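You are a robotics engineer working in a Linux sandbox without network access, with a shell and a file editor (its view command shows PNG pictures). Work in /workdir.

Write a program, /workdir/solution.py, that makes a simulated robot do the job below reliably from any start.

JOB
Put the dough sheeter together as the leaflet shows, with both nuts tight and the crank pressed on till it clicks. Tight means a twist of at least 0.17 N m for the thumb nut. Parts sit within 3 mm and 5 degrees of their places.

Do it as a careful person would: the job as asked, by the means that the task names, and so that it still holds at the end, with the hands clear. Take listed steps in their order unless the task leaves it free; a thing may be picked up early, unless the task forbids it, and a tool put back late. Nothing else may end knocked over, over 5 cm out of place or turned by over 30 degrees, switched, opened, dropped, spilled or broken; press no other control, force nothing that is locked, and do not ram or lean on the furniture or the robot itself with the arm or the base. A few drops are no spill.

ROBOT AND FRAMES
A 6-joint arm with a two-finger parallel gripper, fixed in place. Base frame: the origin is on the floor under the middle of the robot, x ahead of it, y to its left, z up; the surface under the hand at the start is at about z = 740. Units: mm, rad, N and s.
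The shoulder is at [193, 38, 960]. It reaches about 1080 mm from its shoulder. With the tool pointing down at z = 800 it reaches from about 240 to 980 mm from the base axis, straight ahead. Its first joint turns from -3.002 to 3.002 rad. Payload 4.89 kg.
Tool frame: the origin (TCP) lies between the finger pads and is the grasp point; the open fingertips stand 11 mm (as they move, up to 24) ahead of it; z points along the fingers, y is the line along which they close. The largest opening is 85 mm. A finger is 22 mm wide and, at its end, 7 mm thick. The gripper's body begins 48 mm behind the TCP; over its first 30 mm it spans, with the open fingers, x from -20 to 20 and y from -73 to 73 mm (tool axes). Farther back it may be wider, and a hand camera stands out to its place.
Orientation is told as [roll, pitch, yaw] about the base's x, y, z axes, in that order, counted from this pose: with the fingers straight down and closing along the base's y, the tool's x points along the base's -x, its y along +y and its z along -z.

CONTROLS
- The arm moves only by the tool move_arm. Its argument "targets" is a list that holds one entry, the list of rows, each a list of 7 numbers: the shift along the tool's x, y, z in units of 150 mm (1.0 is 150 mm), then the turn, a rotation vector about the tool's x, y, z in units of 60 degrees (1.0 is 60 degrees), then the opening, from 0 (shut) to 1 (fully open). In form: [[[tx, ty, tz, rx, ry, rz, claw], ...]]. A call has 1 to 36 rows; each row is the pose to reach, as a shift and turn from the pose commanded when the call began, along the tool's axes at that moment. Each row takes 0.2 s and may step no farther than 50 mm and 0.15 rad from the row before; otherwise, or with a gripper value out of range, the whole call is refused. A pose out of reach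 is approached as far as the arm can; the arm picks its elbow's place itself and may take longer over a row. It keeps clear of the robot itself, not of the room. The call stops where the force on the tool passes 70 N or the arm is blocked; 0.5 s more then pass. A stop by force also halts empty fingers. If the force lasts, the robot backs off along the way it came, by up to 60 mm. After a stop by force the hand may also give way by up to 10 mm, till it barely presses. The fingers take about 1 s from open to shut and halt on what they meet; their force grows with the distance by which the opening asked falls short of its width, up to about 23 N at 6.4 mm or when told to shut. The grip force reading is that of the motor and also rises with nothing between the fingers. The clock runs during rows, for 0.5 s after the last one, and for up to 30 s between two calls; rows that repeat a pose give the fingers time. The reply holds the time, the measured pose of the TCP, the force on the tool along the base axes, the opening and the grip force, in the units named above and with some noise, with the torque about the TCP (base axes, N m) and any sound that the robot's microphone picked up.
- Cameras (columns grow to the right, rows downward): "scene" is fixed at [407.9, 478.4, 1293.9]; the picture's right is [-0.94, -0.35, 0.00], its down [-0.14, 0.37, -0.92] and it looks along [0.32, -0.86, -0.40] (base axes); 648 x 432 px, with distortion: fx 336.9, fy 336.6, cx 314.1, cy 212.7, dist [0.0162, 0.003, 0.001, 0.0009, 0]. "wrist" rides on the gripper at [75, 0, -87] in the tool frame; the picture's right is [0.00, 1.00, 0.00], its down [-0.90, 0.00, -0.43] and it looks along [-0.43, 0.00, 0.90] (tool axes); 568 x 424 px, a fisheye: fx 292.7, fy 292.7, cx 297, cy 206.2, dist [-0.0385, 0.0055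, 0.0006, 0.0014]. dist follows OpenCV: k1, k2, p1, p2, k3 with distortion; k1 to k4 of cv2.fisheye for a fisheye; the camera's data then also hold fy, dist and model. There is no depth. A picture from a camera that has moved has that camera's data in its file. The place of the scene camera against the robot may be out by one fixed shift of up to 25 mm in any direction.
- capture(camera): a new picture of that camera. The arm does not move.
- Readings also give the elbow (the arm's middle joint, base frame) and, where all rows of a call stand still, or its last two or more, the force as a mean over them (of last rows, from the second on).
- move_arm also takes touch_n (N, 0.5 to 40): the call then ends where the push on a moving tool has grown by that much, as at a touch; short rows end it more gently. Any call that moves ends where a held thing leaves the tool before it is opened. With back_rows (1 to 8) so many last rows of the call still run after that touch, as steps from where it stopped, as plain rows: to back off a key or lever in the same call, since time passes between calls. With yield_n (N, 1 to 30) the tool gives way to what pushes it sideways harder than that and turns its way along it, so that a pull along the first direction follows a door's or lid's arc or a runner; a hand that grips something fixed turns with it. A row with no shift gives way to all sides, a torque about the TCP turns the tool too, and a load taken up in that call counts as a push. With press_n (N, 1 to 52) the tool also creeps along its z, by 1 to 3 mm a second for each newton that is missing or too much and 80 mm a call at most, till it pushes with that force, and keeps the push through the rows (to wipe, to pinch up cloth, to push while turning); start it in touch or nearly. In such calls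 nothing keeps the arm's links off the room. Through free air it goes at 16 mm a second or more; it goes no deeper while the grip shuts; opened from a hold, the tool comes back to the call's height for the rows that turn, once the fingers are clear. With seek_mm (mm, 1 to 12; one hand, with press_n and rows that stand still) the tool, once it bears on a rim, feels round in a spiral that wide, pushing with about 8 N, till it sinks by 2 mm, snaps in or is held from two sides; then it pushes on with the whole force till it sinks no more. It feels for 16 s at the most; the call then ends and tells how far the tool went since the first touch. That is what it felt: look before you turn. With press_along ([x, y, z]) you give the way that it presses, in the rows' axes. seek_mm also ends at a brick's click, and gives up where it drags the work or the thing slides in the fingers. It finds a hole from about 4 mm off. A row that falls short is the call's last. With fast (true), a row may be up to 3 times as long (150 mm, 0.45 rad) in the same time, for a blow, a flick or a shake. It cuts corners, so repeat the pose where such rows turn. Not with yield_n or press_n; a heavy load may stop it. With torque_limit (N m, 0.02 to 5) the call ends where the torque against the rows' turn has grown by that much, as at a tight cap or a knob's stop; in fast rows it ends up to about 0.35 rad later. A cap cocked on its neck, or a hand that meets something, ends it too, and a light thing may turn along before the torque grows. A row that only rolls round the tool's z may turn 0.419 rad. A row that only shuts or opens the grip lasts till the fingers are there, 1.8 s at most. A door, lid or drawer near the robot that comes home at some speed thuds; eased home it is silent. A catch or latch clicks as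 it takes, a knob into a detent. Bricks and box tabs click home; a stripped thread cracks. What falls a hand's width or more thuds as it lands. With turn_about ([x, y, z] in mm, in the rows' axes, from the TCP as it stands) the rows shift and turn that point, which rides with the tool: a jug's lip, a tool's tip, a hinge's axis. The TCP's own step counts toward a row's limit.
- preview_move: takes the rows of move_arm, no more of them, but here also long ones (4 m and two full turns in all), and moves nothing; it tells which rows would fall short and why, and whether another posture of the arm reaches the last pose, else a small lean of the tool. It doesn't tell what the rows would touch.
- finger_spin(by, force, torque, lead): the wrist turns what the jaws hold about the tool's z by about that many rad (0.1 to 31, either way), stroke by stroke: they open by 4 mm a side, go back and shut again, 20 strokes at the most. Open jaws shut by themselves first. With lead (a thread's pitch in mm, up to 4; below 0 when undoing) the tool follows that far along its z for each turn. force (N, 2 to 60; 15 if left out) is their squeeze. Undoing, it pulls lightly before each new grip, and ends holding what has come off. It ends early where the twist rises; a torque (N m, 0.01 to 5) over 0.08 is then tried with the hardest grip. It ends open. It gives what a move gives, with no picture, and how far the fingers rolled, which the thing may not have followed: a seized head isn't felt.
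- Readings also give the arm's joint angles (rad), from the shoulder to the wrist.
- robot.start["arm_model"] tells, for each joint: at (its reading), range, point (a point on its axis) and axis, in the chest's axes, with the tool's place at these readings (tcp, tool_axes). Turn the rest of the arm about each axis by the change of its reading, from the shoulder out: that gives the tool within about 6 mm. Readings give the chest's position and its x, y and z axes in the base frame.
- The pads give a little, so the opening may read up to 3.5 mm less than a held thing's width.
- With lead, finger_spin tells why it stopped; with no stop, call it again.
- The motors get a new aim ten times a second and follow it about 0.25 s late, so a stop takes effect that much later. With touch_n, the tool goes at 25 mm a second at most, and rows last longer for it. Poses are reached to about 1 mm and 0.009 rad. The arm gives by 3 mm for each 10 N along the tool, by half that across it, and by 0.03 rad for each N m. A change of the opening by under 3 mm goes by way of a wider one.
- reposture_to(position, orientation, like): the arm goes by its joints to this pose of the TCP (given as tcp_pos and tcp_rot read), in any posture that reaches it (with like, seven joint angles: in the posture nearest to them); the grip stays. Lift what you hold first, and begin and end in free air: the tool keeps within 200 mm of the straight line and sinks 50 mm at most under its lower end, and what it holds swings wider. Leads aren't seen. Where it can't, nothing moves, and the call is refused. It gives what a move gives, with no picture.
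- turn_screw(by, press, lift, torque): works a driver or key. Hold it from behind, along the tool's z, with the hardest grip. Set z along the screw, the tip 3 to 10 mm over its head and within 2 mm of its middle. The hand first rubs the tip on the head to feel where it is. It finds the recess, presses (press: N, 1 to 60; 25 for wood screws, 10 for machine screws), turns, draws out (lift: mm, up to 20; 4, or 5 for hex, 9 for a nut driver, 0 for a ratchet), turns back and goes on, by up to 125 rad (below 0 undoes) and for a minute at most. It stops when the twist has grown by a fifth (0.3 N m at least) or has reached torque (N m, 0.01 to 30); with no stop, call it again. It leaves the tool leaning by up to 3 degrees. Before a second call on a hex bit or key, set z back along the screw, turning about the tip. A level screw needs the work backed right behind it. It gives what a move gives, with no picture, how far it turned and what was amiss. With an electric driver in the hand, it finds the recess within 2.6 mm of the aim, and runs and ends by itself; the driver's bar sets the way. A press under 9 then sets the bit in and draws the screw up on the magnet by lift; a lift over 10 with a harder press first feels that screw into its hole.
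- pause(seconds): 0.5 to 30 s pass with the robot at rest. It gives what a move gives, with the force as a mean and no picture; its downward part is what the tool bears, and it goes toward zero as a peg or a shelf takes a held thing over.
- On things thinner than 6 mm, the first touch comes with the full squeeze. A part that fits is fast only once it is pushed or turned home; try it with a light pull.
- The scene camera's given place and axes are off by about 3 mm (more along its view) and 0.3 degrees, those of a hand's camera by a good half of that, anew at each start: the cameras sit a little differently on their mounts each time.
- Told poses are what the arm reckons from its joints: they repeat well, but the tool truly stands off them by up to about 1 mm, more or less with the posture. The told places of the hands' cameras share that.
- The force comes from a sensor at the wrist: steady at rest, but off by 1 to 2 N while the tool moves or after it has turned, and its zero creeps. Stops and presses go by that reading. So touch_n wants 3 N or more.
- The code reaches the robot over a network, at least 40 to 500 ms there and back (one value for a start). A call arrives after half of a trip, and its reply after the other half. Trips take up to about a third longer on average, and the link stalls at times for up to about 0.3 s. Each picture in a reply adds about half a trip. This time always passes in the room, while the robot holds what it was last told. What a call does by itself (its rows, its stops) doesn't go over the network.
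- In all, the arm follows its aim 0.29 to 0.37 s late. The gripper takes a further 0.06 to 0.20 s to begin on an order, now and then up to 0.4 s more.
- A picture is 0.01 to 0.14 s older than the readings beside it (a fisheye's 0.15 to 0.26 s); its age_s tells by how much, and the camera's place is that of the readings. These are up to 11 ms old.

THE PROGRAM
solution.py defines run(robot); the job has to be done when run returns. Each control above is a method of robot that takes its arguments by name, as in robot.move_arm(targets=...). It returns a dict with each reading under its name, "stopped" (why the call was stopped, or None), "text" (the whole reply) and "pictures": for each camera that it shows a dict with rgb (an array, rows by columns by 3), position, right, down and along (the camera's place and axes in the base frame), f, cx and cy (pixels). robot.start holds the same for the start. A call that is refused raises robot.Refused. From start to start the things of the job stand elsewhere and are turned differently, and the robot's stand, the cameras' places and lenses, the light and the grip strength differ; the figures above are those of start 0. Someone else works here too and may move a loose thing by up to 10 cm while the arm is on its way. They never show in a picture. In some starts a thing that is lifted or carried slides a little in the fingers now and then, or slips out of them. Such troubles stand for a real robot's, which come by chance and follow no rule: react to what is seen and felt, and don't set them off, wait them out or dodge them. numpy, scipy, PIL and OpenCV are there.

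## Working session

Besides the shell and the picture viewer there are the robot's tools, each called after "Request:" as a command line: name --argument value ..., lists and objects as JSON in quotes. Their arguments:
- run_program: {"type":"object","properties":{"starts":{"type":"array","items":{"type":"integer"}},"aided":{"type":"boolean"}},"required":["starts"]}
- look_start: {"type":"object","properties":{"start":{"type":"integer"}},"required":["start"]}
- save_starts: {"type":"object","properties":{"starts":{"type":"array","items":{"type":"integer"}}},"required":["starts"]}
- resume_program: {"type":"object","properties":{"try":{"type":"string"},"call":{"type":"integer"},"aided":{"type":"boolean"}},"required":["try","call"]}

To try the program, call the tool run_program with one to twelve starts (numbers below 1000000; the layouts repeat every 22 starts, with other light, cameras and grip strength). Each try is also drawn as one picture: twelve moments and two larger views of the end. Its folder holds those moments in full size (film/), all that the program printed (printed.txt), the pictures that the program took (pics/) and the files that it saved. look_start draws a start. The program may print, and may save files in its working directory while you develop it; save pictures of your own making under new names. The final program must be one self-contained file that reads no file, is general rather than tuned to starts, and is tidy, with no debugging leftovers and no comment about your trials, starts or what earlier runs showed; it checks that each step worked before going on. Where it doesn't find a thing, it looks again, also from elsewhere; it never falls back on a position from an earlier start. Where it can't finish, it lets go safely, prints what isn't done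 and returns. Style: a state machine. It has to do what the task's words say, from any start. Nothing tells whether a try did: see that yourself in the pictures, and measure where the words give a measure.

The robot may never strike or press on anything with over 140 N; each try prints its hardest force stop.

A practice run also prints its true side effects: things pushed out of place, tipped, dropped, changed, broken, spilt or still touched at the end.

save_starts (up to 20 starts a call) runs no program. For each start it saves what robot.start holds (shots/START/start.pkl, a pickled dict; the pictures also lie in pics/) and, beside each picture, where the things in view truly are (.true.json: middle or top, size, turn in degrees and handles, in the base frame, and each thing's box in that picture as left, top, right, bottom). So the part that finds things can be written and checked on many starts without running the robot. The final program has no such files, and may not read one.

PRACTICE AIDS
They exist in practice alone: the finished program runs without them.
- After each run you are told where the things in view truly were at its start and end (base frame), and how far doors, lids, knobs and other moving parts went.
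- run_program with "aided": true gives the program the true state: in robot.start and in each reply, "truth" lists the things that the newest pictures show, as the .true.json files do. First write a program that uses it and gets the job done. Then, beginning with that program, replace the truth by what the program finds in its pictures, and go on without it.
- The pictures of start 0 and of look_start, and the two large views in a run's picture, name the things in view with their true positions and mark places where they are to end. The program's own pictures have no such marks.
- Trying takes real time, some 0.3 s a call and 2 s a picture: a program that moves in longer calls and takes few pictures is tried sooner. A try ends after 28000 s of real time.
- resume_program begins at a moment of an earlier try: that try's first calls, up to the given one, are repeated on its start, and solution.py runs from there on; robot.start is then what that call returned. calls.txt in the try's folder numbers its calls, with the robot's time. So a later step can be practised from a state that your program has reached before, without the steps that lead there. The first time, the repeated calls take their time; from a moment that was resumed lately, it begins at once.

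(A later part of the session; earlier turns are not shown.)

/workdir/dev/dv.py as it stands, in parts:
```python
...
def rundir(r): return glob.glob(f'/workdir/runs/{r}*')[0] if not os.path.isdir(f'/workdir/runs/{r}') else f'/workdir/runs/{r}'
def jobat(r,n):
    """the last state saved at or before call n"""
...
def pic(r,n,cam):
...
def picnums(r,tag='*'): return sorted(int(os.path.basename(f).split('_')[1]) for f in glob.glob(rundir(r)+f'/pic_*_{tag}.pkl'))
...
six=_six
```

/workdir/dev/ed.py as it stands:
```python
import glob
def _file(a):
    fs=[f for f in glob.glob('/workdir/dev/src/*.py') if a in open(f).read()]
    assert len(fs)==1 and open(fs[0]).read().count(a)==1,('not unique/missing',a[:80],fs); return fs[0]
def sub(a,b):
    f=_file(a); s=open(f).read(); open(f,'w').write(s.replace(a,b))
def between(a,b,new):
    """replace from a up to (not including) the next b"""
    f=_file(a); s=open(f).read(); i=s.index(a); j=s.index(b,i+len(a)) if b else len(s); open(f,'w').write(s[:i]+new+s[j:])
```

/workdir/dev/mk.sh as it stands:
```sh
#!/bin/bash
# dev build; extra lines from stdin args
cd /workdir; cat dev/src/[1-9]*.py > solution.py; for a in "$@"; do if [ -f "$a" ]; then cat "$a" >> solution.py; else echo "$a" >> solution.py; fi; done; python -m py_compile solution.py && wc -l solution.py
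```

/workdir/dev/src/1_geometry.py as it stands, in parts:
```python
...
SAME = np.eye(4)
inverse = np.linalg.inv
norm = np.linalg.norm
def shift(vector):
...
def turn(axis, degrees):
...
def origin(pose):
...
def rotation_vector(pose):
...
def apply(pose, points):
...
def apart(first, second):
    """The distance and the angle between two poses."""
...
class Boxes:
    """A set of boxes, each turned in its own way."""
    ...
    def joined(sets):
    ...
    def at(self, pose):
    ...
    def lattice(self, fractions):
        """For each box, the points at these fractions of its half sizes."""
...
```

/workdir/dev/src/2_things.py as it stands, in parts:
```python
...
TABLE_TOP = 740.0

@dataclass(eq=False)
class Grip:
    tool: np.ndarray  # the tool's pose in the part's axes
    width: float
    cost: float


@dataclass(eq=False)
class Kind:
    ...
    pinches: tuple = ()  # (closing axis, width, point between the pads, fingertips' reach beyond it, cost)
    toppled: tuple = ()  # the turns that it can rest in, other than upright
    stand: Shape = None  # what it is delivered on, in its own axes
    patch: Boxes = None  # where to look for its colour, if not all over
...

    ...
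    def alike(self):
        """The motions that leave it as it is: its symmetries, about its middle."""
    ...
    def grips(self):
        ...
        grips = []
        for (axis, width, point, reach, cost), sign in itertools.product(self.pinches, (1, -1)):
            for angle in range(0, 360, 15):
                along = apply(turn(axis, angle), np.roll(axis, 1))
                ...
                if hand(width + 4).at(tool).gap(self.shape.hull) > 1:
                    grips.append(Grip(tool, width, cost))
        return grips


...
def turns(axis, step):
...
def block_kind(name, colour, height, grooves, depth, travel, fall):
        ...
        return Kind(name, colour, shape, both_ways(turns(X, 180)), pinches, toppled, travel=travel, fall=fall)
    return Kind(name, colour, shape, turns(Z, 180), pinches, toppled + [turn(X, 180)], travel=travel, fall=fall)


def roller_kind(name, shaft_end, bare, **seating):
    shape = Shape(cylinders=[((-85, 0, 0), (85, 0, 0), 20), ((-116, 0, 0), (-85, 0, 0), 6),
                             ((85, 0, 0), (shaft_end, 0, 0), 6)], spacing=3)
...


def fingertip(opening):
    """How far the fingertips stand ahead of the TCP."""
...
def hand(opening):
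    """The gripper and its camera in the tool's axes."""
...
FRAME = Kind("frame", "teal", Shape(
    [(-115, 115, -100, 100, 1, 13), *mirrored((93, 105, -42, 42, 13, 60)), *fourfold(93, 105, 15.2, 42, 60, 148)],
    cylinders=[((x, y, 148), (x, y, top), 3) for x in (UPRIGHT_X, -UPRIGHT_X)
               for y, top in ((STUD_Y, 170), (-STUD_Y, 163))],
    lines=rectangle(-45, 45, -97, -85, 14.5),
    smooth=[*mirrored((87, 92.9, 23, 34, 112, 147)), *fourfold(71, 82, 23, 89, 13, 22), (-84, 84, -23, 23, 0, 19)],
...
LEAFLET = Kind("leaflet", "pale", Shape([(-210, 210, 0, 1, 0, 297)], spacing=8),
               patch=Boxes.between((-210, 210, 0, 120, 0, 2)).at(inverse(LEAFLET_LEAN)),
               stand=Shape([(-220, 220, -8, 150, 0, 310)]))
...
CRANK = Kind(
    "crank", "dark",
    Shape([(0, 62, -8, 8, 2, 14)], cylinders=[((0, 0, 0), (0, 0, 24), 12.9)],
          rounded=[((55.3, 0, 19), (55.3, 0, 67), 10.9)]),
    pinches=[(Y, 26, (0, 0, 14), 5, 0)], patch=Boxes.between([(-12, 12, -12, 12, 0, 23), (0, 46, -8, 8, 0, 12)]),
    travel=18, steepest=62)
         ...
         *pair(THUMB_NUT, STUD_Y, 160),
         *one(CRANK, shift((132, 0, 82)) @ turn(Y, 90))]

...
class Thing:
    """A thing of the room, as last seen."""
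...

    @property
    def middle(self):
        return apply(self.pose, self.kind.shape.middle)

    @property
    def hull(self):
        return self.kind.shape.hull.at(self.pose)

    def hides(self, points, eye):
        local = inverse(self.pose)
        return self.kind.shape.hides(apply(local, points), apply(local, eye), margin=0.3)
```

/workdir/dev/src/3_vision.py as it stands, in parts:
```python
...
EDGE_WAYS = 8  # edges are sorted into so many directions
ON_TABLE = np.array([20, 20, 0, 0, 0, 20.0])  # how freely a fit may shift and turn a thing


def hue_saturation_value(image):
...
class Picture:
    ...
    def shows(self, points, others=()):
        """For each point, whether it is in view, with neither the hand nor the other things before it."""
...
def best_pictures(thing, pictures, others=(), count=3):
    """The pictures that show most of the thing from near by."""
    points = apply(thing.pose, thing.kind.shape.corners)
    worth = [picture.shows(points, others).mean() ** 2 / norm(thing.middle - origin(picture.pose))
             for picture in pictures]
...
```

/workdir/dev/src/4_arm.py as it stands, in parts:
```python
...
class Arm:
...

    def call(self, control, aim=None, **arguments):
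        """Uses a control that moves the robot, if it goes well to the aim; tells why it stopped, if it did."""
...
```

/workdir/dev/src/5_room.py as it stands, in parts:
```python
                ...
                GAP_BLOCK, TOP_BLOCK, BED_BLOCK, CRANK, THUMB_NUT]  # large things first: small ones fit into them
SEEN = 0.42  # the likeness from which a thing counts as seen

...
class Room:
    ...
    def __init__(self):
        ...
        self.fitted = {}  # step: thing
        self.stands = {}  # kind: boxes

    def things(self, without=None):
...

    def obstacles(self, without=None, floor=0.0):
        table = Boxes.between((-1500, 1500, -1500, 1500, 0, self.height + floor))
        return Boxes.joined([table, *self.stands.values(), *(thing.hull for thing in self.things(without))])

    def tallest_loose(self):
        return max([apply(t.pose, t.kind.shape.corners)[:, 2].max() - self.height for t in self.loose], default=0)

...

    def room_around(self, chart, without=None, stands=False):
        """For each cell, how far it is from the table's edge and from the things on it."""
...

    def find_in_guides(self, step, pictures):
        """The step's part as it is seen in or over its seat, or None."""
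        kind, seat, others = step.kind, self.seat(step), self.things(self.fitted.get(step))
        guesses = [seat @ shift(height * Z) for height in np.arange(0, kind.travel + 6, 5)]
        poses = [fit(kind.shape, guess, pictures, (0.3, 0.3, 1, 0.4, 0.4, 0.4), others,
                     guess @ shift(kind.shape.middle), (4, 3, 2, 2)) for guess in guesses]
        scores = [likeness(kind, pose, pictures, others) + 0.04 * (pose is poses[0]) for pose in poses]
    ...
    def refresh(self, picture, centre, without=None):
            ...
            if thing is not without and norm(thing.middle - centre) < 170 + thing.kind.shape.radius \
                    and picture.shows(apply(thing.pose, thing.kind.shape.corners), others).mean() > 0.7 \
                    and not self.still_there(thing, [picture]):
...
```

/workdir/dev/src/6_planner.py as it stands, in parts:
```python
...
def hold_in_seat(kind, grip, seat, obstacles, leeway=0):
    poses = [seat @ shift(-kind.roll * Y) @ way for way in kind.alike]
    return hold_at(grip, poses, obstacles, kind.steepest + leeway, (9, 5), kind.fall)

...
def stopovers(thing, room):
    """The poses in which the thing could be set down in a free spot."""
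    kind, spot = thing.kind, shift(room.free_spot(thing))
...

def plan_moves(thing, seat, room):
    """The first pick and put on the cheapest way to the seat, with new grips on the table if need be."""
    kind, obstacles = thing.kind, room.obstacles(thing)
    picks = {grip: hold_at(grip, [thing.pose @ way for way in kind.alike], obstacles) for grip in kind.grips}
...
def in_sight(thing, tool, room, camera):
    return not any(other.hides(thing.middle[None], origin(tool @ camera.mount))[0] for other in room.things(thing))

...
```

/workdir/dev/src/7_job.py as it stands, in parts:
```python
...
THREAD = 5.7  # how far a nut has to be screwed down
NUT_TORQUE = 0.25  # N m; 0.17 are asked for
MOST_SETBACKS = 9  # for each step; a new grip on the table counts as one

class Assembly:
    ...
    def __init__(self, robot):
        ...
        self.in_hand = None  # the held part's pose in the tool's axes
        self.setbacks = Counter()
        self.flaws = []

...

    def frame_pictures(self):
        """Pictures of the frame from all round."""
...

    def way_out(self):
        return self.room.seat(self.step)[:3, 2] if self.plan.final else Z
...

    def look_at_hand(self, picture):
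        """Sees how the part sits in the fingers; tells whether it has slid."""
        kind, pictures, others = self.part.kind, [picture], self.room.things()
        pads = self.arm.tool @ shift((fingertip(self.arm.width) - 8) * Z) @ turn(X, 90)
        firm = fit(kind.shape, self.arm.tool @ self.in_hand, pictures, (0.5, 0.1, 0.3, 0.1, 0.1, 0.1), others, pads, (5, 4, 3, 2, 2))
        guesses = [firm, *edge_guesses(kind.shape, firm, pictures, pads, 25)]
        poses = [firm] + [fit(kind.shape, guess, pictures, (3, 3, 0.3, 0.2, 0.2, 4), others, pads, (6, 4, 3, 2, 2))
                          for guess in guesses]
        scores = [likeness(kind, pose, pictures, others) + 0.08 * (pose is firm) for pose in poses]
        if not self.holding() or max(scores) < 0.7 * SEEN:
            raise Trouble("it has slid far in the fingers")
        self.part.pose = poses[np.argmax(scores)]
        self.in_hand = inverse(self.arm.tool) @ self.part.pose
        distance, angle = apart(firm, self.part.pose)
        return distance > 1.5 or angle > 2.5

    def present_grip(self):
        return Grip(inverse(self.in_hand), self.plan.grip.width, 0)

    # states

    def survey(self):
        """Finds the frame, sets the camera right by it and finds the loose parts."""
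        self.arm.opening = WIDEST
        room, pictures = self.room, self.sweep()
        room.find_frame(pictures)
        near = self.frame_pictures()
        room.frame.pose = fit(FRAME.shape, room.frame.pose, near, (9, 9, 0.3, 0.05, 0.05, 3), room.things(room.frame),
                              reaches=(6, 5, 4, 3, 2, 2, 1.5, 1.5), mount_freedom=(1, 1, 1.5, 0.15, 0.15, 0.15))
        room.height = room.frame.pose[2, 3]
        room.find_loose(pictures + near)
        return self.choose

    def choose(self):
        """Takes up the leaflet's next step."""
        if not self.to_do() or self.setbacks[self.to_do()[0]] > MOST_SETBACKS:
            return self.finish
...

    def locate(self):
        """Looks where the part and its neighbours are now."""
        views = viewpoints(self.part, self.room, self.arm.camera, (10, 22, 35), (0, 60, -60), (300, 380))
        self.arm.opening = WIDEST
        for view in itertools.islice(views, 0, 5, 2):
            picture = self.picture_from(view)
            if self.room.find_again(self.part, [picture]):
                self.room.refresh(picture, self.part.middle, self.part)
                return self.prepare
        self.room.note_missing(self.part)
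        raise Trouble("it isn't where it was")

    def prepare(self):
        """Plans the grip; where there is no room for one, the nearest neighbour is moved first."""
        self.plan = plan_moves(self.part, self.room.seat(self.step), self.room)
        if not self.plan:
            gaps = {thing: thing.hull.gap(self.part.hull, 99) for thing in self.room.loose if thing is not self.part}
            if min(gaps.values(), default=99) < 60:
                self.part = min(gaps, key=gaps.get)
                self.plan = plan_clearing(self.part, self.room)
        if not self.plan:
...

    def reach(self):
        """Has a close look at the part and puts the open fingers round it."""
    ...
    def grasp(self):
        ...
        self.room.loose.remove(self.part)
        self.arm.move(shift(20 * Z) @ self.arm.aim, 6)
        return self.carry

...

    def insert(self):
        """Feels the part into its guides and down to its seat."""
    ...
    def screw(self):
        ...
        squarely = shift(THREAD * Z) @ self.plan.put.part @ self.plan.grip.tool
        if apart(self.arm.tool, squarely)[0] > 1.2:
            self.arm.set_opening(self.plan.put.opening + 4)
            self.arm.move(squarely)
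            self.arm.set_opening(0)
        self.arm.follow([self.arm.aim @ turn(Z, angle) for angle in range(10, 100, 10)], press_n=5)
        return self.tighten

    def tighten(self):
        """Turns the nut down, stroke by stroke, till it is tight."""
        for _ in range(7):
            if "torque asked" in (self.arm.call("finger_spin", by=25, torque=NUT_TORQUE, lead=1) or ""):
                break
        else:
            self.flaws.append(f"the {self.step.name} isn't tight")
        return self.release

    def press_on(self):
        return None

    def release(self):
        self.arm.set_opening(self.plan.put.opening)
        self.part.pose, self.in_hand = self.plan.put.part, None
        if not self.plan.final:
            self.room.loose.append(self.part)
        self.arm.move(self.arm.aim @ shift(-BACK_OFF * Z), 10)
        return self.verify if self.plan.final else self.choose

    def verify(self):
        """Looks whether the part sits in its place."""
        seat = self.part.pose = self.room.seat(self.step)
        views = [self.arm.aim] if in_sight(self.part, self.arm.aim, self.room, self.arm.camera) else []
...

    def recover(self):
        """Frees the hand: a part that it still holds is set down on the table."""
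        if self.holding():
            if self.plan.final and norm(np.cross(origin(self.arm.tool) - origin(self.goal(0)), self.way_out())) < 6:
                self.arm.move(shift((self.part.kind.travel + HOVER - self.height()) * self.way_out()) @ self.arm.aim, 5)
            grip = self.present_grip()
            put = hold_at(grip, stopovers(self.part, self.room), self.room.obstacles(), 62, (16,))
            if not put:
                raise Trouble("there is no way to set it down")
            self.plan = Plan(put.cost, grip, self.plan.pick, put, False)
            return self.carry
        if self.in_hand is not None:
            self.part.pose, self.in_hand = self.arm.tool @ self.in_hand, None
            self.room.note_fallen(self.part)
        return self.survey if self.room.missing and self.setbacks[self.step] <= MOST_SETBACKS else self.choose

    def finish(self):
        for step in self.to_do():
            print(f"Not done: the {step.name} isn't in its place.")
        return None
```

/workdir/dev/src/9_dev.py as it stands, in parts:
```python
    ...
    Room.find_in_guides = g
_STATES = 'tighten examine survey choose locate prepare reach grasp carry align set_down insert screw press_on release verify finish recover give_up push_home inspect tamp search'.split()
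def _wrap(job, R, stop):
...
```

```bash
cd /workdir/dev; export OMP_NUM_THREADS=1 OPENBLAS_NUM_THREADS=1; cat > e1.py <<'E'
from ed import *
# things
sub("""    width: float
    cost: float
""","""    width: float
    cost: float
    spare: bool = False  # whether it only serves to move the part about on the table
""")
sub("""    toppled: tuple = ()""","""    spare_pinches: tuple = ()
    toppled: tuple = ()""")
sub("""        for (axis, width, point, reach, cost), sign in itertools.product(self.pinches, (1, -1)):
""","""        for pinch, sign in itertools.product([*self.pinches, *self.spare_pinches], (1, -1)):
            axis, width, point, reach, cost = pinch
""")
sub("grips.append(Grip(tool, width, cost))","grips.append(Grip(tool, width, cost, any(pinch is spare for spare in self.spare_pinches)))")
sub("(85, 0, 0), 20), ((-116","(85, 0, 0), 20.1), ((-116")
sub("[turn(X, 180)],\n    travel=10, steepest=3)","[turn(X, 180), turn(X, 90)],\n    travel=10, steepest=3)")
between("    pinches=[(Y, 26","\n\n\n@dataclass(eq=False)\nclass Step","""    pinches=[(Y, 26, (0, 0, 14), 5, 0)], spare_pinches=[(axis, 22, (55.3, 0, 48), 7, 1) for axis in (X, Y)],
    toppled=[turn(X, 90), turn(X, -90)], patch=Boxes.between([(-12, 12, -12, 12, 0, 24), (0, 46, -8, 8, 2, 14)]),
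    travel=20, steepest=62)""")
sub("shift((132, 0, 82))","shift((130, 0, 82))")
sub("""    @property
    def hull(self):
        return self.kind.shape.hull.at(self.pose)
""","""    @property
    def corners(self):
        return apply(self.pose, self.kind.shape.corners)

    @property
    def top(self):
        return np.r_[self.middle[:2], self.corners[:, 2].max()]

    @property
    def hull(self):
        return self.kind.shape.hull.at(self.pose)
""")
sub("""    points = apply(thing.pose, thing.kind.shape.corners)
    worth = [picture.shows(points, others)""","""    worth = [picture.shows(thing.corners, others)""")
# room
sub("""        self.stands = {}  # kind: boxes
""","""        self.homes = {}  # kind: its pose on its stand
""")
sub("""    def obstacles(self, without=None, floor=0.0):
        table = Boxes.between((-1500, 1500, -1500, 1500, 0, self.height + floor))
        return Boxes.joined([table, *self.stands.values(), *(thing.hull for thing in self.things(without))])
""","""    def solids(self, without=None):
        stands = [kind.stand.hull.at(home) for kind, home in self.homes.items()]
        return stands + [thing.hull for thing in self.things(without)]

    def obstacles(self, without=None, floor=0.0):
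        return Boxes.joined([Boxes.between((-1500, 1500, -1500, 1500, 0, self.height + floor)), *self.solids(without)])
""")
sub("max([apply(t.pose, t.kind.shape.corners)[:, 2].max() - self.height for t in self.loose], default=0)","max([thing.top[2] - self.height for thing in self.loose], default=0)")
between("    def room_around(","    def find_in_guides(",'''    def relief(self, chart, without=None):
        """For each cell, how high whatever stands there reaches over the table."""
        heights = np.zeros(chart.places.shape[:2], np.float32)
        boxes = [corners for solid in self.solids(without) for corners in solid.lattice((-1, 1))]
        for corners in sorted(boxes, key=lambda corners: corners[:, 2].max()):
            cv2.fillConvexPoly(heights, cv2.convexHull(chart.cells(corners)), corners[:, 2].max() - self.height)
        return heights

    def room_around(self, chart, free):
        """For each cell, how far it is from the table's edge and from the cells that aren't free."""
        table = cv2.fillConvexPoly(np.zeros(free.shape, np.uint8), chart.cells(self.corners), 1)
        return cv2.distanceTransform(table * free, cv2.DIST_L2, 3).clip(0, 999) * chart.cell

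    def free_spot(self, thing):
        """A point of the table in easy reach with room for the thing and the hand."""
        chart = self.chart()
        room = np.minimum(self.room_around(chart, self.relief(chart, thing) <= 0), thing.kind.shape.radius + 85)
        strain = np.maximum(abs(norm(chart.places - SHOULDER[:2], axis=2) - 650) - 130, 0)
        worth = room - strain - 0.04 * norm(chart.places - thing.middle[:2], axis=2)
        return np.r_[chart.places[np.unravel_index(worth.argmax(), worth.shape)], self.height]

    def note_fallen(self, thing):
        """Takes a thing that has fallen to lie on whatever is below."""
        ground = self.height + np.median(self.relief(Chart(thing.middle, 20), thing))
        thing.pose = shift((ground - thing.corners[:, 2].min()) * Z) @ thing.pose
        thing.upset = True
        self.loose.append(thing)

    def note_missing(self, thing):
        self.loose.remove(thing)
        self.missing.append(thing)

    def note_seen(self, thing, pose):
        thing.pose = pose
        if thing.kind.stand and not thing.handled and not thing.upset:
            self.homes[thing.kind] = pose

    def search(self, thing, pictures, chart, count, room=5, **limits):
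        """Where on the chart the thing may be, the likeliest place first."""
        relief, rests = self.relief(chart, thing), thing.kind.rests
        if thing.upset:
            levels, cells = np.unique(relief.round(), return_counts=True)
            grounds = {level: abs(relief - level) < 2 for level in levels[cells * chart.cell ** 2 > 2000]}
        else:
            rests = [shift(-np.r_[thing.middle[:2], self.height]) @ thing.pose] if thing.handled else rests[:1]
            grounds = {0: self.room_around(chart, relief < 11) > room}
        found = [each for level, allowed in grounds.items()
                 for each in find(thing.kind, [shift((self.height + level) * Z) @ rest for rest in rests], pictures,
                                  chart, 1 if level else count, allowed, self.things(thing), **limits)]
        return sorted(found, key=lambda each: -each.score)

    def find_frame(self, pictures):
        self.corners = table_outline(Chart(SHOULDER, 1500, cell=5), pictures)
        frames = self.search(self.frame or Thing(FRAME, SAME), pictures, self.chart(), 4, room=60)
        if not frames or frames[0].score < SEEN:
            raise Trouble("the frame isn't in view")
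        self.frame = frames[0]
        if not self.leaflet:
            facing = rotation_vector(self.frame.pose)[2] + np.arange(-8, 9, 2)
            self.leaflet = self.search(Thing(LEAFLET, SAME), pictures, self.chart(), 1, room=70, headings=facing)
            for leaflet in self.leaflet:
                self.note_seen(leaflet, leaflet.pose)

    def find_loose(self, pictures):
        """Looks all over the table for the things that are missing or no longer where they were."""
        for thing in list(self.loose):
            if not self.still_there(thing, best_pictures(thing, pictures, self.things(thing))):
                self.note_missing(thing)
        for thing in sorted(self.missing, key=lambda thing: (thing.upset, SEARCH_ORDER.index(thing.kind))):
            found = self.search(thing, pictures, self.chart(), 3)
            if found and found[0].score > 0.8 * SEEN:
                self.missing.remove(thing)
                self.loose.append(thing)
                self.note_seen(thing, found[0].pose)

    def still_there(self, thing, pictures):
        others = self.things(thing)
        pose = fit(thing.kind.shape, thing.pose, pictures, ON_TABLE, others)
        return likeness(thing.kind, pose, pictures, others) > 0.8 * SEEN

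    def find_again(self, thing, pictures):
        """Looks for a thing round the place where it was; tells whether it is there."""
        kind, others = thing.kind, self.things(thing)
        found = self.search(thing, pictures, Chart(thing.middle, 130 + kind.shape.radius), 2)
        if thing.upset:
            level = [guess.pose for guess in found[:6]]
            leaning = [fit(kind.shape, pose, pictures, ANYHOW, others, reaches=(7, 6, 5, 4, 3, 2, 2)) for pose in level]
        else:
            level, leaning = [guess.pose for guess in found if guess.score > 0.8 * SEEN], []
            level.append(fit(kind.shape, thing.pose, pictures, ON_TABLE, others))
        scores = [likeness(kind, pose, pictures, others) - doubt
                  for poses, doubt in ((level, 0), (leaning, 0.08)) for pose in poses]
        if max(scores, default=0) <= SEEN:
            return False
        self.note_seen(thing, (level + leaning)[np.argmax(scores)])
        return True

''')
sub("picture.shows(apply(thing.pose, thing.kind.shape.corners), others)","picture.shows(thing.corners, others)")
sub("""may shift and turn a thing
""","""may shift and turn a thing
ANYHOW = np.array([5, 5, 5, 8, 8, 8.0])
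""")
sub("""        guesses = [seat @ shift(height * Z) for height in np.arange(0, kind.travel + 6, 5)]
""","""        guesses = [seat @ shift(height * Z) for height in np.arange(0, kind.travel + 6, 5)]
        guesses += [seat @ shift((0, aside, 6)) for aside in (-7, 7)]
""")
# planner
sub("""    poses = [seat @ shift(-kind.roll * Y) @ way for way in kind.alike]
""","""    poses = [] if grip.spare else [seat @ shift(-kind.roll * Y) @ way for way in kind.alike]
""")
between('''    """The poses in which the thing could be set down in a free spot."""''',"\n\ndef plan_moves",'''    """The poses in which the thing could be set down: on its stand if it has one, else in a free spot."""
    kind = thing.kind
    if kind in room.homes:
        return [room.homes[kind] @ way for way in kind.alike[::1 + len(kind.alike) // 24]]
    spot = shift(room.free_spot(thing))
    return [spot @ heading @ shift(-apply(rest, kind.shape.middle) * (1, 1, 0)) @ rest
            for rest in kind.rests for heading in turns(Z, 45)]
''')
sub("other.hides(thing.middle[None]","other.hides(thing.top[None]")
# arm
sub("""    def call(self, control""","""    @property
    def clicked(self):
        return any(sound in str(self.reply.get("heard")) for sound in ("click", "snap"))

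    def call(self, control""")
between("""    @property
    def force(self):""","    @property\n    def clicked","")
# job
between("    def look_at_hand(","    # states",'''    def look_at_hand(self, picture):
        """Sees how the part sits in the fingers; tells whether it has slid."""
        kind, pictures, others = self.part.kind, [picture], self.room.things()
        pads = self.arm.tool @ shift((fingertip(self.arm.width) - 8) * Z) @ turn(X, 90)
        firm = fit(kind.shape, self.arm.tool @ self.in_hand, pictures, FIRM, others, pads, (5, 4, 3, 2, 2))
        poses = [firm] + [fit(kind.shape, guess, pictures, SLID, others, pads, (6, 4, 3, 2, 2))
                          for guess in (firm, *edge_guesses(kind.shape, firm, pictures, pads, 25, 3))]
        scores = [likeness(kind, pose, pictures, others) + 0.08 * (pose is firm) - 0.004 * sum(apart(firm, pose))
                  for pose in poses]
        if not self.holding() or max(scores) < 0.7 * SEEN:
            raise Trouble("it has slid far in the fingers")
        self.part.pose = poses[np.argmax(scores)]
        self.in_hand = inverse(self.arm.tool) @ self.part.pose
        distance, angle = apart(firm, self.part.pose)
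        return distance > 1.5 or angle > 2.5

    def present_grip(self):
        return Grip(inverse(self.in_hand), self.plan.grip.width, 0)

    def draw_out(self):
        """Draws the held part out of its guides; tells whether it was in or over them."""
        seat, middle = self.room.seat(self.step), self.part.kind.shape.middle
        offset = apply(inverse(seat) @ self.arm.tool @ self.in_hand, middle) - middle
        inside = self.part.kind is self.step.kind and norm(offset[:2]) < 10
        if inside:
            self.arm.move(shift((self.part.kind.travel + HOVER - offset[2]) * seat[:3, 2]) @ self.arm.aim, 5)
        return inside

    def is_fast(self):
        """Tries the held part with a light pull, and eases it back by half of the way that it came."""
        start = self.arm.aim
        fast = self.arm.feel(shift(8 * self.way_out()) @ start, 4, 0.5) and self.holding()
        self.arm.move(partway(start, self.arm.aim, 0.4))
        return fast

''')
sub("MOST_SETBACKS = 9","""FIRM = (0.5, 0.1, 0.3, 0.1, 0.1, 0.1)  # how far a part may be off in a firm grip; z is the line of closing
SLID = (3, 3, 0.3, 0.2, 0.2, 4)  # and in one that it has slid in
MOST_SETBACKS = 9""")
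sub('''    def choose(self):
''','''    def search(self):
        """Looks all over the table for what is missing; from the second time on, however it may lie."""
        self.arm.opening = WIDEST
        self.room.find_loose(self.sweep())
        for thing in self.room.missing:
            thing.upset |= thing.kind is self.step.kind
        return self.choose

    def choose(self):
''')
between("    def locate(self):","    def prepare(self):",'''    def locate(self):
        """Looks where the part and its neighbours are now."""
        views = viewpoints(self.part, self.room, self.arm.camera, (10, 22, 35), (0, 60, -60), (300, 380))
        self.arm.opening = WIDEST
        for view in itertools.islice(views, 0, 5, 2):
            picture = self.picture_from(view)
            if self.room.find_again(self.part, [picture]):
                self.room.refresh(picture, self.part.middle, self.part)
                return self.examine if self.part.upset else self.prepare
        self.room.note_missing(self.part)
        raise Trouble("it isn't where it was")

    def examine(self):
        """Looks from several sides how a fallen part lies."""
        if not self.room.find_again(self.part, self.pictures_round(self.part, ((32, -75), (25, 0), (32, 75)), 210)):
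            self.room.note_missing(self.part)
            raise Trouble("it can't be made out")
        return self.prepare

''')
between("    def frame_pictures(self):","    def way_out",'''    def pictures_round(self, thing, angles, nearest):
        """Pictures of a thing from so far off the vertical and to the side, where the arm gets there."""
        views = [next(viewpoints(thing, self.room, self.arm.camera, [slant, slant - 12], [side],
                                 nearest + np.array([0, 30, 70, 130])), None) for slant, side in angles]
        return [self.picture_from(view) for view in views if view is not None] or [self.arm.picture()]

''')
sub("near = self.frame_pictures()","near = self.pictures_round(room.frame, ((12, -140), (35, -80), (0, -20), (40, 10), (35, 80), (12, 130)), 250)")
sub("""        self.arm.move(shift(20 * Z) @ self.arm.aim, 6)
        return self.carry""","""        self.tried_again = False
        if not self.draw_out():
            self.arm.move(shift(20 * Z) @ self.arm.aim, 6)
        return self.carry""")
sub("""        self.setbacks = Counter()
""","""        self.tried_again = False  # with the present grip
        self.setbacks = Counter()
""")
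between("    def tighten(self):","    def release(self):",'''    def tighten(self):
        """Turns the nut down, stroke by stroke, till it is tight."""
        for _ in range(6):
            if "torque asked" in (self.arm.call("finger_spin", by=25, torque=NUT_TORQUE, lead=PITCH) or ""):
                return self.release
            if self.height() < -2.5:
                break
        self.flaws.append(f"the {self.step.name} isn't tight")
        return self.release

    def press_on(self):
        """Pushes the crank onto the splined shaft till it clicks."""
        self.arm.move(self.goal(CRANK.travel + 6))
        self.arm.feel(self.goal(-5), 5, 1)
        for force in (10, 15, 20):
            if self.holding() and not self.arm.clicked:
                on_rim = {"seek_mm": 3} if self.height() > CRANK.travel - 7 else {}
                self.arm.press(-self.way_out(), force, 8, **on_rim)
        if not self.arm.clicked and not (self.holding() and self.height() < 3 and self.is_fast()):
            raise Trouble("it didn't click")
        return self.release

''')
sub("NUT_TORQUE = 0.25","PITCH = 1.0\nNUT_TORQUE = 0.25")
sub("""        if apart(self.arm.tool, squarely)[0] > 1.2:
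            self.arm.set_opening(self.plan.put.opening + 4)
            self.arm.move(squarely)
            self.arm.set_opening(0)
""","""        if max(apart(self.arm.tool, squarely)) > 1.4:
            self.arm.set_opening(self.plan.put.opening + 4)
            self.arm.move(squarely)
            self.arm.set_opening(0)
            self.in_hand = inverse(self.plan.grip.tool)
""")
between("    def recover(self):",None,'''    def recover(self):
        """A part that is still held gets one more try and is then set down; one that is lost is looked for."""
        if self.holding():
            if self.draw_out() and self.plan.final and not self.tried_again:
                self.tried_again = True
                return self.align
            grip = self.present_grip()
            put = hold_at(grip, stopovers(self.part, self.room), self.room.obstacles(), 62)
            if not put:
                return self.lower
            self.plan = Plan(put.cost, grip, self.plan.pick, put, False)
            return self.carry
        if self.in_hand is not None:
            self.part.pose, self.in_hand = self.arm.tool @ self.in_hand, None
            self.room.note_fallen(self.part)
        if self.setbacks[self.step] > MOST_SETBACKS:
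            return self.finish
        if not self.room.loose and not self.room.fitted:
            return self.survey
        return self.search if self.room.missing else self.choose

    def finish(self):
        """Frees the hand, takes it clear and says what isn't done."""
        try:
            if self.holding():
                self.lower()
            self.arm.move(within_reach(shift(max(0, TABLE_TOP + 300 - self.arm.aim[2, 3]) * Z) @ self.arm.aim))
        except Trouble as trouble:
            self.flaws.append(f"the hand isn't clear ({trouble})")
        self.flaws += [f"the {step.name} isn't in its place" for step in self.to_do()]
        print(f"Not done: {'; '.join(self.flaws)}." if self.flaws else "The dough sheeter is put together.")


''')
sub('''    def insert(self):''','''    def lower(self):
        """Lowers the part onto whatever is below and lets go of it there."""
        self.arm.feel(shift((self.room.height - self.arm.aim[2, 3]) * Z) @ self.arm.aim, 3, 3)
        self.arm.set_opening(self.plan.grip.width + 12)
        self.part.pose, self.in_hand = self.arm.tool @ self.in_hand, None
        self.room.note_fallen(self.part)
        self.arm.move(self.arm.aim @ shift(-BACK_OFF * Z), 10)
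        return self.choose

    def insert(self):''')
sub("_STATES = 'tighten","_STATES = 'lower tighten")
E
python e1.py && ./mk.sh && cat t10.py && python - <<'E'
from dv import *
j=jobat('017_start32',146); j.room.homes={}; t=time.time(); P=plan_moves(j.part,j.room.seat(j.step),j.room); print(P and (P.final,P.grip.spare,lean(P.pick.tool),lean(P.put.tool)),time.time()-t)
E
```

```text
1637 solution.py
from dv import *
r='014_start14'; j=jobat(r,33); P=[pic(r,n,j.arm.camera) for n in picnums(r,'survey') if n<34]; room=Room(); t=time.time(); room.find_frame(P); room.find_loose(P); print([(t.kind.name[:5],round(float(t.score),2)) for t in room.loose],room.missing,time.time()-t)
r='013_start0'
for n in picnums(r,'verify'):
    j=load_job(glob.glob(rundir(r)+'/state_%03d_verify.pkl'%(n-1))[0]); q=j.room.find_in_guides(j.step,[pic(r,n,j.arm.camera)]); print(j.step.name,q is not None and six(inverse(j.room.seat(j.step))@q))Traceback (most recent call last):
  File "<stdin>", line 2, in <module>
  File "core", line 1137, in plan_moves
    val = self.func(instance)
  File "core", line 253, in grips
ValueError: not enough values to unpack (expected 5, got 4)
```

```bash
cd /workdir/dev; export OMP_NUM_THREADS=1 OPENBLAS_NUM_THREADS=1; cat > e1.py <<'E'
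from ed import *
sub("""    spare_pinches: tuple = ()
""","")
sub("""    stand: Shape = None""","""    spare_pinches: tuple = ()
    stand: Shape = None""")
sub("relief < 11) > room","relief < BOARD) > room")
sub("SEEN = 0.42","BOARD = 11.5  # the boards that things are delivered on are lower than this\nSEEN = 0.42")
E
python e1.py && ./mk.sh && cat > t10.py <<'E'
from dv import *
j=jobat('017_start32',146); j.room.homes={}; t=time.time(); P=plan_moves(j.part,j.room.seat(j.step),j.room); print(P and (P.final,P.grip.spare,lean(P.pick.tool),lean(P.put.tool)),time.time()-t)
for r in ('014_start14','016_start24'):
    j=jobat(r,33); P=[pic(r,n,j.arm.camera) for n in picnums(r,'survey') if n<34]; room=Room(); t=time.time(); room.find_frame(P); room.find_loose(P); print(len(room.loose),room.missing,time.time()-t,[k.name for k in room.homes])
j=load_job(rundir(r)+'/state_114_verify.pkl'); j.room.homes=room.homes; P=[]
for n in (115,117,119):
    P.append(pic(r,n,j.arm.camera)); q=j.room.find_in_guides(j.step,P); print(q is not None and six(inverse(j.room.seat(j.step))@q))
j.part.pose=q; j.room.loose.append(j.part); t=time.time(); P=plan_moves(j.part,j.room.seat(j.step),j.room); print(P and (P.final,lean(P.pick.tool),P.pick.opening,lean(P.put.tool)),time.time()-t)
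E
python t10.py
```

```text
1638 solution.py
None 0.1402730941772461
17 [] 33.98805785179138 ['leaflet', 'drive roller', 'plain roller', 'finger guard']
17 [] 32.15198254585266 ['leaflet', 'drive roller', 'plain roller', 'finger guard']
( 0.08 -0.01 15.47 | 0.00 -0.06  0.05)
(-0.07  7.03  5.46 | 0.00 -0.07  0.22)
(-0.19  6.75  5.67 |-0.00 -0.08 -0.11)
None 0.36400699615478516
```

```bash
cd /workdir/dev; export OMP_NUM_THREADS=1 OPENBLAS_NUM_THREADS=1; python - <<'E'
from dv import *
j=jobat('017_start32',146); j.room.homes={}; t=[x for x in j.room.loose if x.kind is CRANK][0]; O=j.room.obstacles(t); print(j.part.kind.name, six(inverse(j.room.frame.pose)@t.pose))
for g in CRANK.grips:
    h=hold_at(g,[t.pose],O); s=hold_in_seat(CRANK,g,j.room.seat(j.step),O)
    if h or s: print(g.spare,g.tool[:3,2],g.tool[:3,1],h and round(h.cost,1),s and round(s.cost,1))
j.room.loose=[t]; P=plan_moves(t,j.room.seat(j.step),j.room); print(P and (P.final,P.grip.spare,lean(P.pick.tool),lean(P.put.tool)))
E
```

```text
flour pan (160.09 -30.63  0.30 | 0.01 -0.12 18.71)
False [1. 0. 0.] [0. 1. 0.] None 1.2
False [ 0.97  0.   -0.26] [0. 1. 0.] None 2.0
False [ 0.87  0.   -0.5 ] [0. 1. 0.] None 2.7
False [ 0.71  0.   -0.71] [0. 1. 0.] None 3.5
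False [1. 0. 0.] [-0. -1. -0.] None 1.4
False [ 0.97  0.   -0.26] [-0. -1. -0.] None 2.2
False [ 0.87  0.   -0.5 ] [-0. -1. -0.] None 2.9
False [ 0.71  0.   -0.71] [-0. -1. -0.] None 3.7
True [ 0.   -0.26 -0.97] [1. 0. 0.] 1.9 None
True [ 0. -0. -1.] [1. 0. 0.] 1.2 None
True [ 0.    0.26 -0.97] [1. 0. 0.] 1.9 None
True [ 0.    0.5  -0.87] [1. 0. 0.] 2.7 None
True [ 0.    0.71 -0.71] [1. 0. 0.] 3.4 None
True [ 0.    0.87 -0.5 ] [1. 0. 0.] 4.2 None
True [ 0.   -0.26 -0.97] [-1. -0. -0.] 1.5 None
True [ 0. -0. -1.] [-1. -0. -0.] 0.7 None
True [ 0.    0.26 -0.97] [-1. -0. -0.] 1.5 None
True [ 0.    0.5  -0.87] [-1. -0. -0.] 2.2 None
True [ 0.    0.71 -0.71] [-1. -0. -0.] 3.0 None
True [ 0.  0. -1.] [0. 1. 0.] 0.7 None
True [-0.26  0.   -0.97] [0. 1. 0.] 1.5 None
True [-0.5   0.   -0.87] [0. 1. 0.] 2.2 None
True [ 0.26  0.   -0.97] [-0. -1. -0.] 1.9 None
True [ 0.  0. -1.] [-0. -1. -0.] 1.2 None
True [-0.26  0.   -0.97] [-0. -1. -0.] 1.9 None
True [-0.5   0.   -0.87] [-0. -1. -0.] 2.7 None
(False, True, np.float64(0.0), np.float64(0.0))
```

```bash
cd /workdir/dev; export OMP_NUM_THREADS=1 OPENBLAS_NUM_THREADS=1; cat > e1.py <<'E'
from ed import *
between("    def prepare(self):","    def reach(self):",'''    def prepare(self):
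        """Plans the grip; where there is no room for one, the nearest neighbour is moved first."""
        self.plan = plan_moves(self.part, self.room.seat(self.step), self.room)
        if not self.plan and self.in_guides(self.part.pose):
            self.setbacks[self.step] += 1
            return self.nudge
        gaps = {thing: thing.hull.gap(self.part.hull, 99) for thing in self.room.loose
                if thing is not self.part and not thing.kind.stand}
        if not self.plan and min(gaps.values(), default=99) < 60:
            self.part = min(gaps, key=gaps.get)
            self.plan = plan_clearing(self.part, self.room)
        if not self.plan:
            raise Trouble("there is no way to grip it")
        self.setbacks[self.step] += not self.plan.final
        return self.reach

    def nudge(self):
        """Strokes a part that has come to rest beside its seat into it, with the shut fingertips."""
        frame, obstacles = self.room.frame, self.room.obstacles(self.part)
        aside = frame.pose[:3, :3] @ (self.off_seat(self.part.pose) * (1, 1, 0))
        place = shift(self.part.top + aside + (fingertip(0) - 8) * Z - origin(frame.pose)) @ frame.pose
        tool = max((place @ way @ DOWN for way in turns(Z, 90)), key=lambda tool: clearance(tool, 0, obstacles))
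        if clearance(tool, 0, obstacles) < 1:
            raise Trouble("there is no way to get at it")
        self.arm.opening = 0
        self.travel(shift(25 * Z) @ tool)
        if self.arm.feel(tool, 4, 1):
            self.arm.follow(straight(self.arm.aim, shift(-1.5 * aside) @ self.arm.aim, 1), press_n=6)
        self.arm.move(shift(BACK_OFF * Z) @ self.arm.aim, 10)
        self.arm.set_opening(WIDEST)
        self.room.loose.remove(self.part)
        return self.verify

''')
between("    def draw_out(self):","    def is_fast",'''    def off_seat(self, pose):
        """How far the part's middle is from its place at this pose, in the seat's axes."""
        middle = self.part.kind.shape.middle
        return apply(inverse(self.room.seat(self.step)) @ pose, middle) - middle

    def in_guides(self, pose):
        return self.part.kind is self.step.kind and norm(self.off_seat(pose)[:2]) < 10

    def draw_out(self):
        """Draws the held part out of its guides; tells whether it was in or over them."""
        pose = self.arm.tool @ self.in_hand
        if self.in_guides(pose):
            way = (self.part.kind.travel + HOVER - self.off_seat(pose)[2]) * self.room.seat(self.step)[:3, 2]
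            self.arm.move(shift(way) @ self.arm.aim, 5)
        return self.in_guides(pose)

''')
sub("_STATES = 'lower","_STATES = 'nudge lower")
E
python e1.py && ./mk.sh "MOST_SETBACKS = 6"
```

```text
1666 solution.py
```

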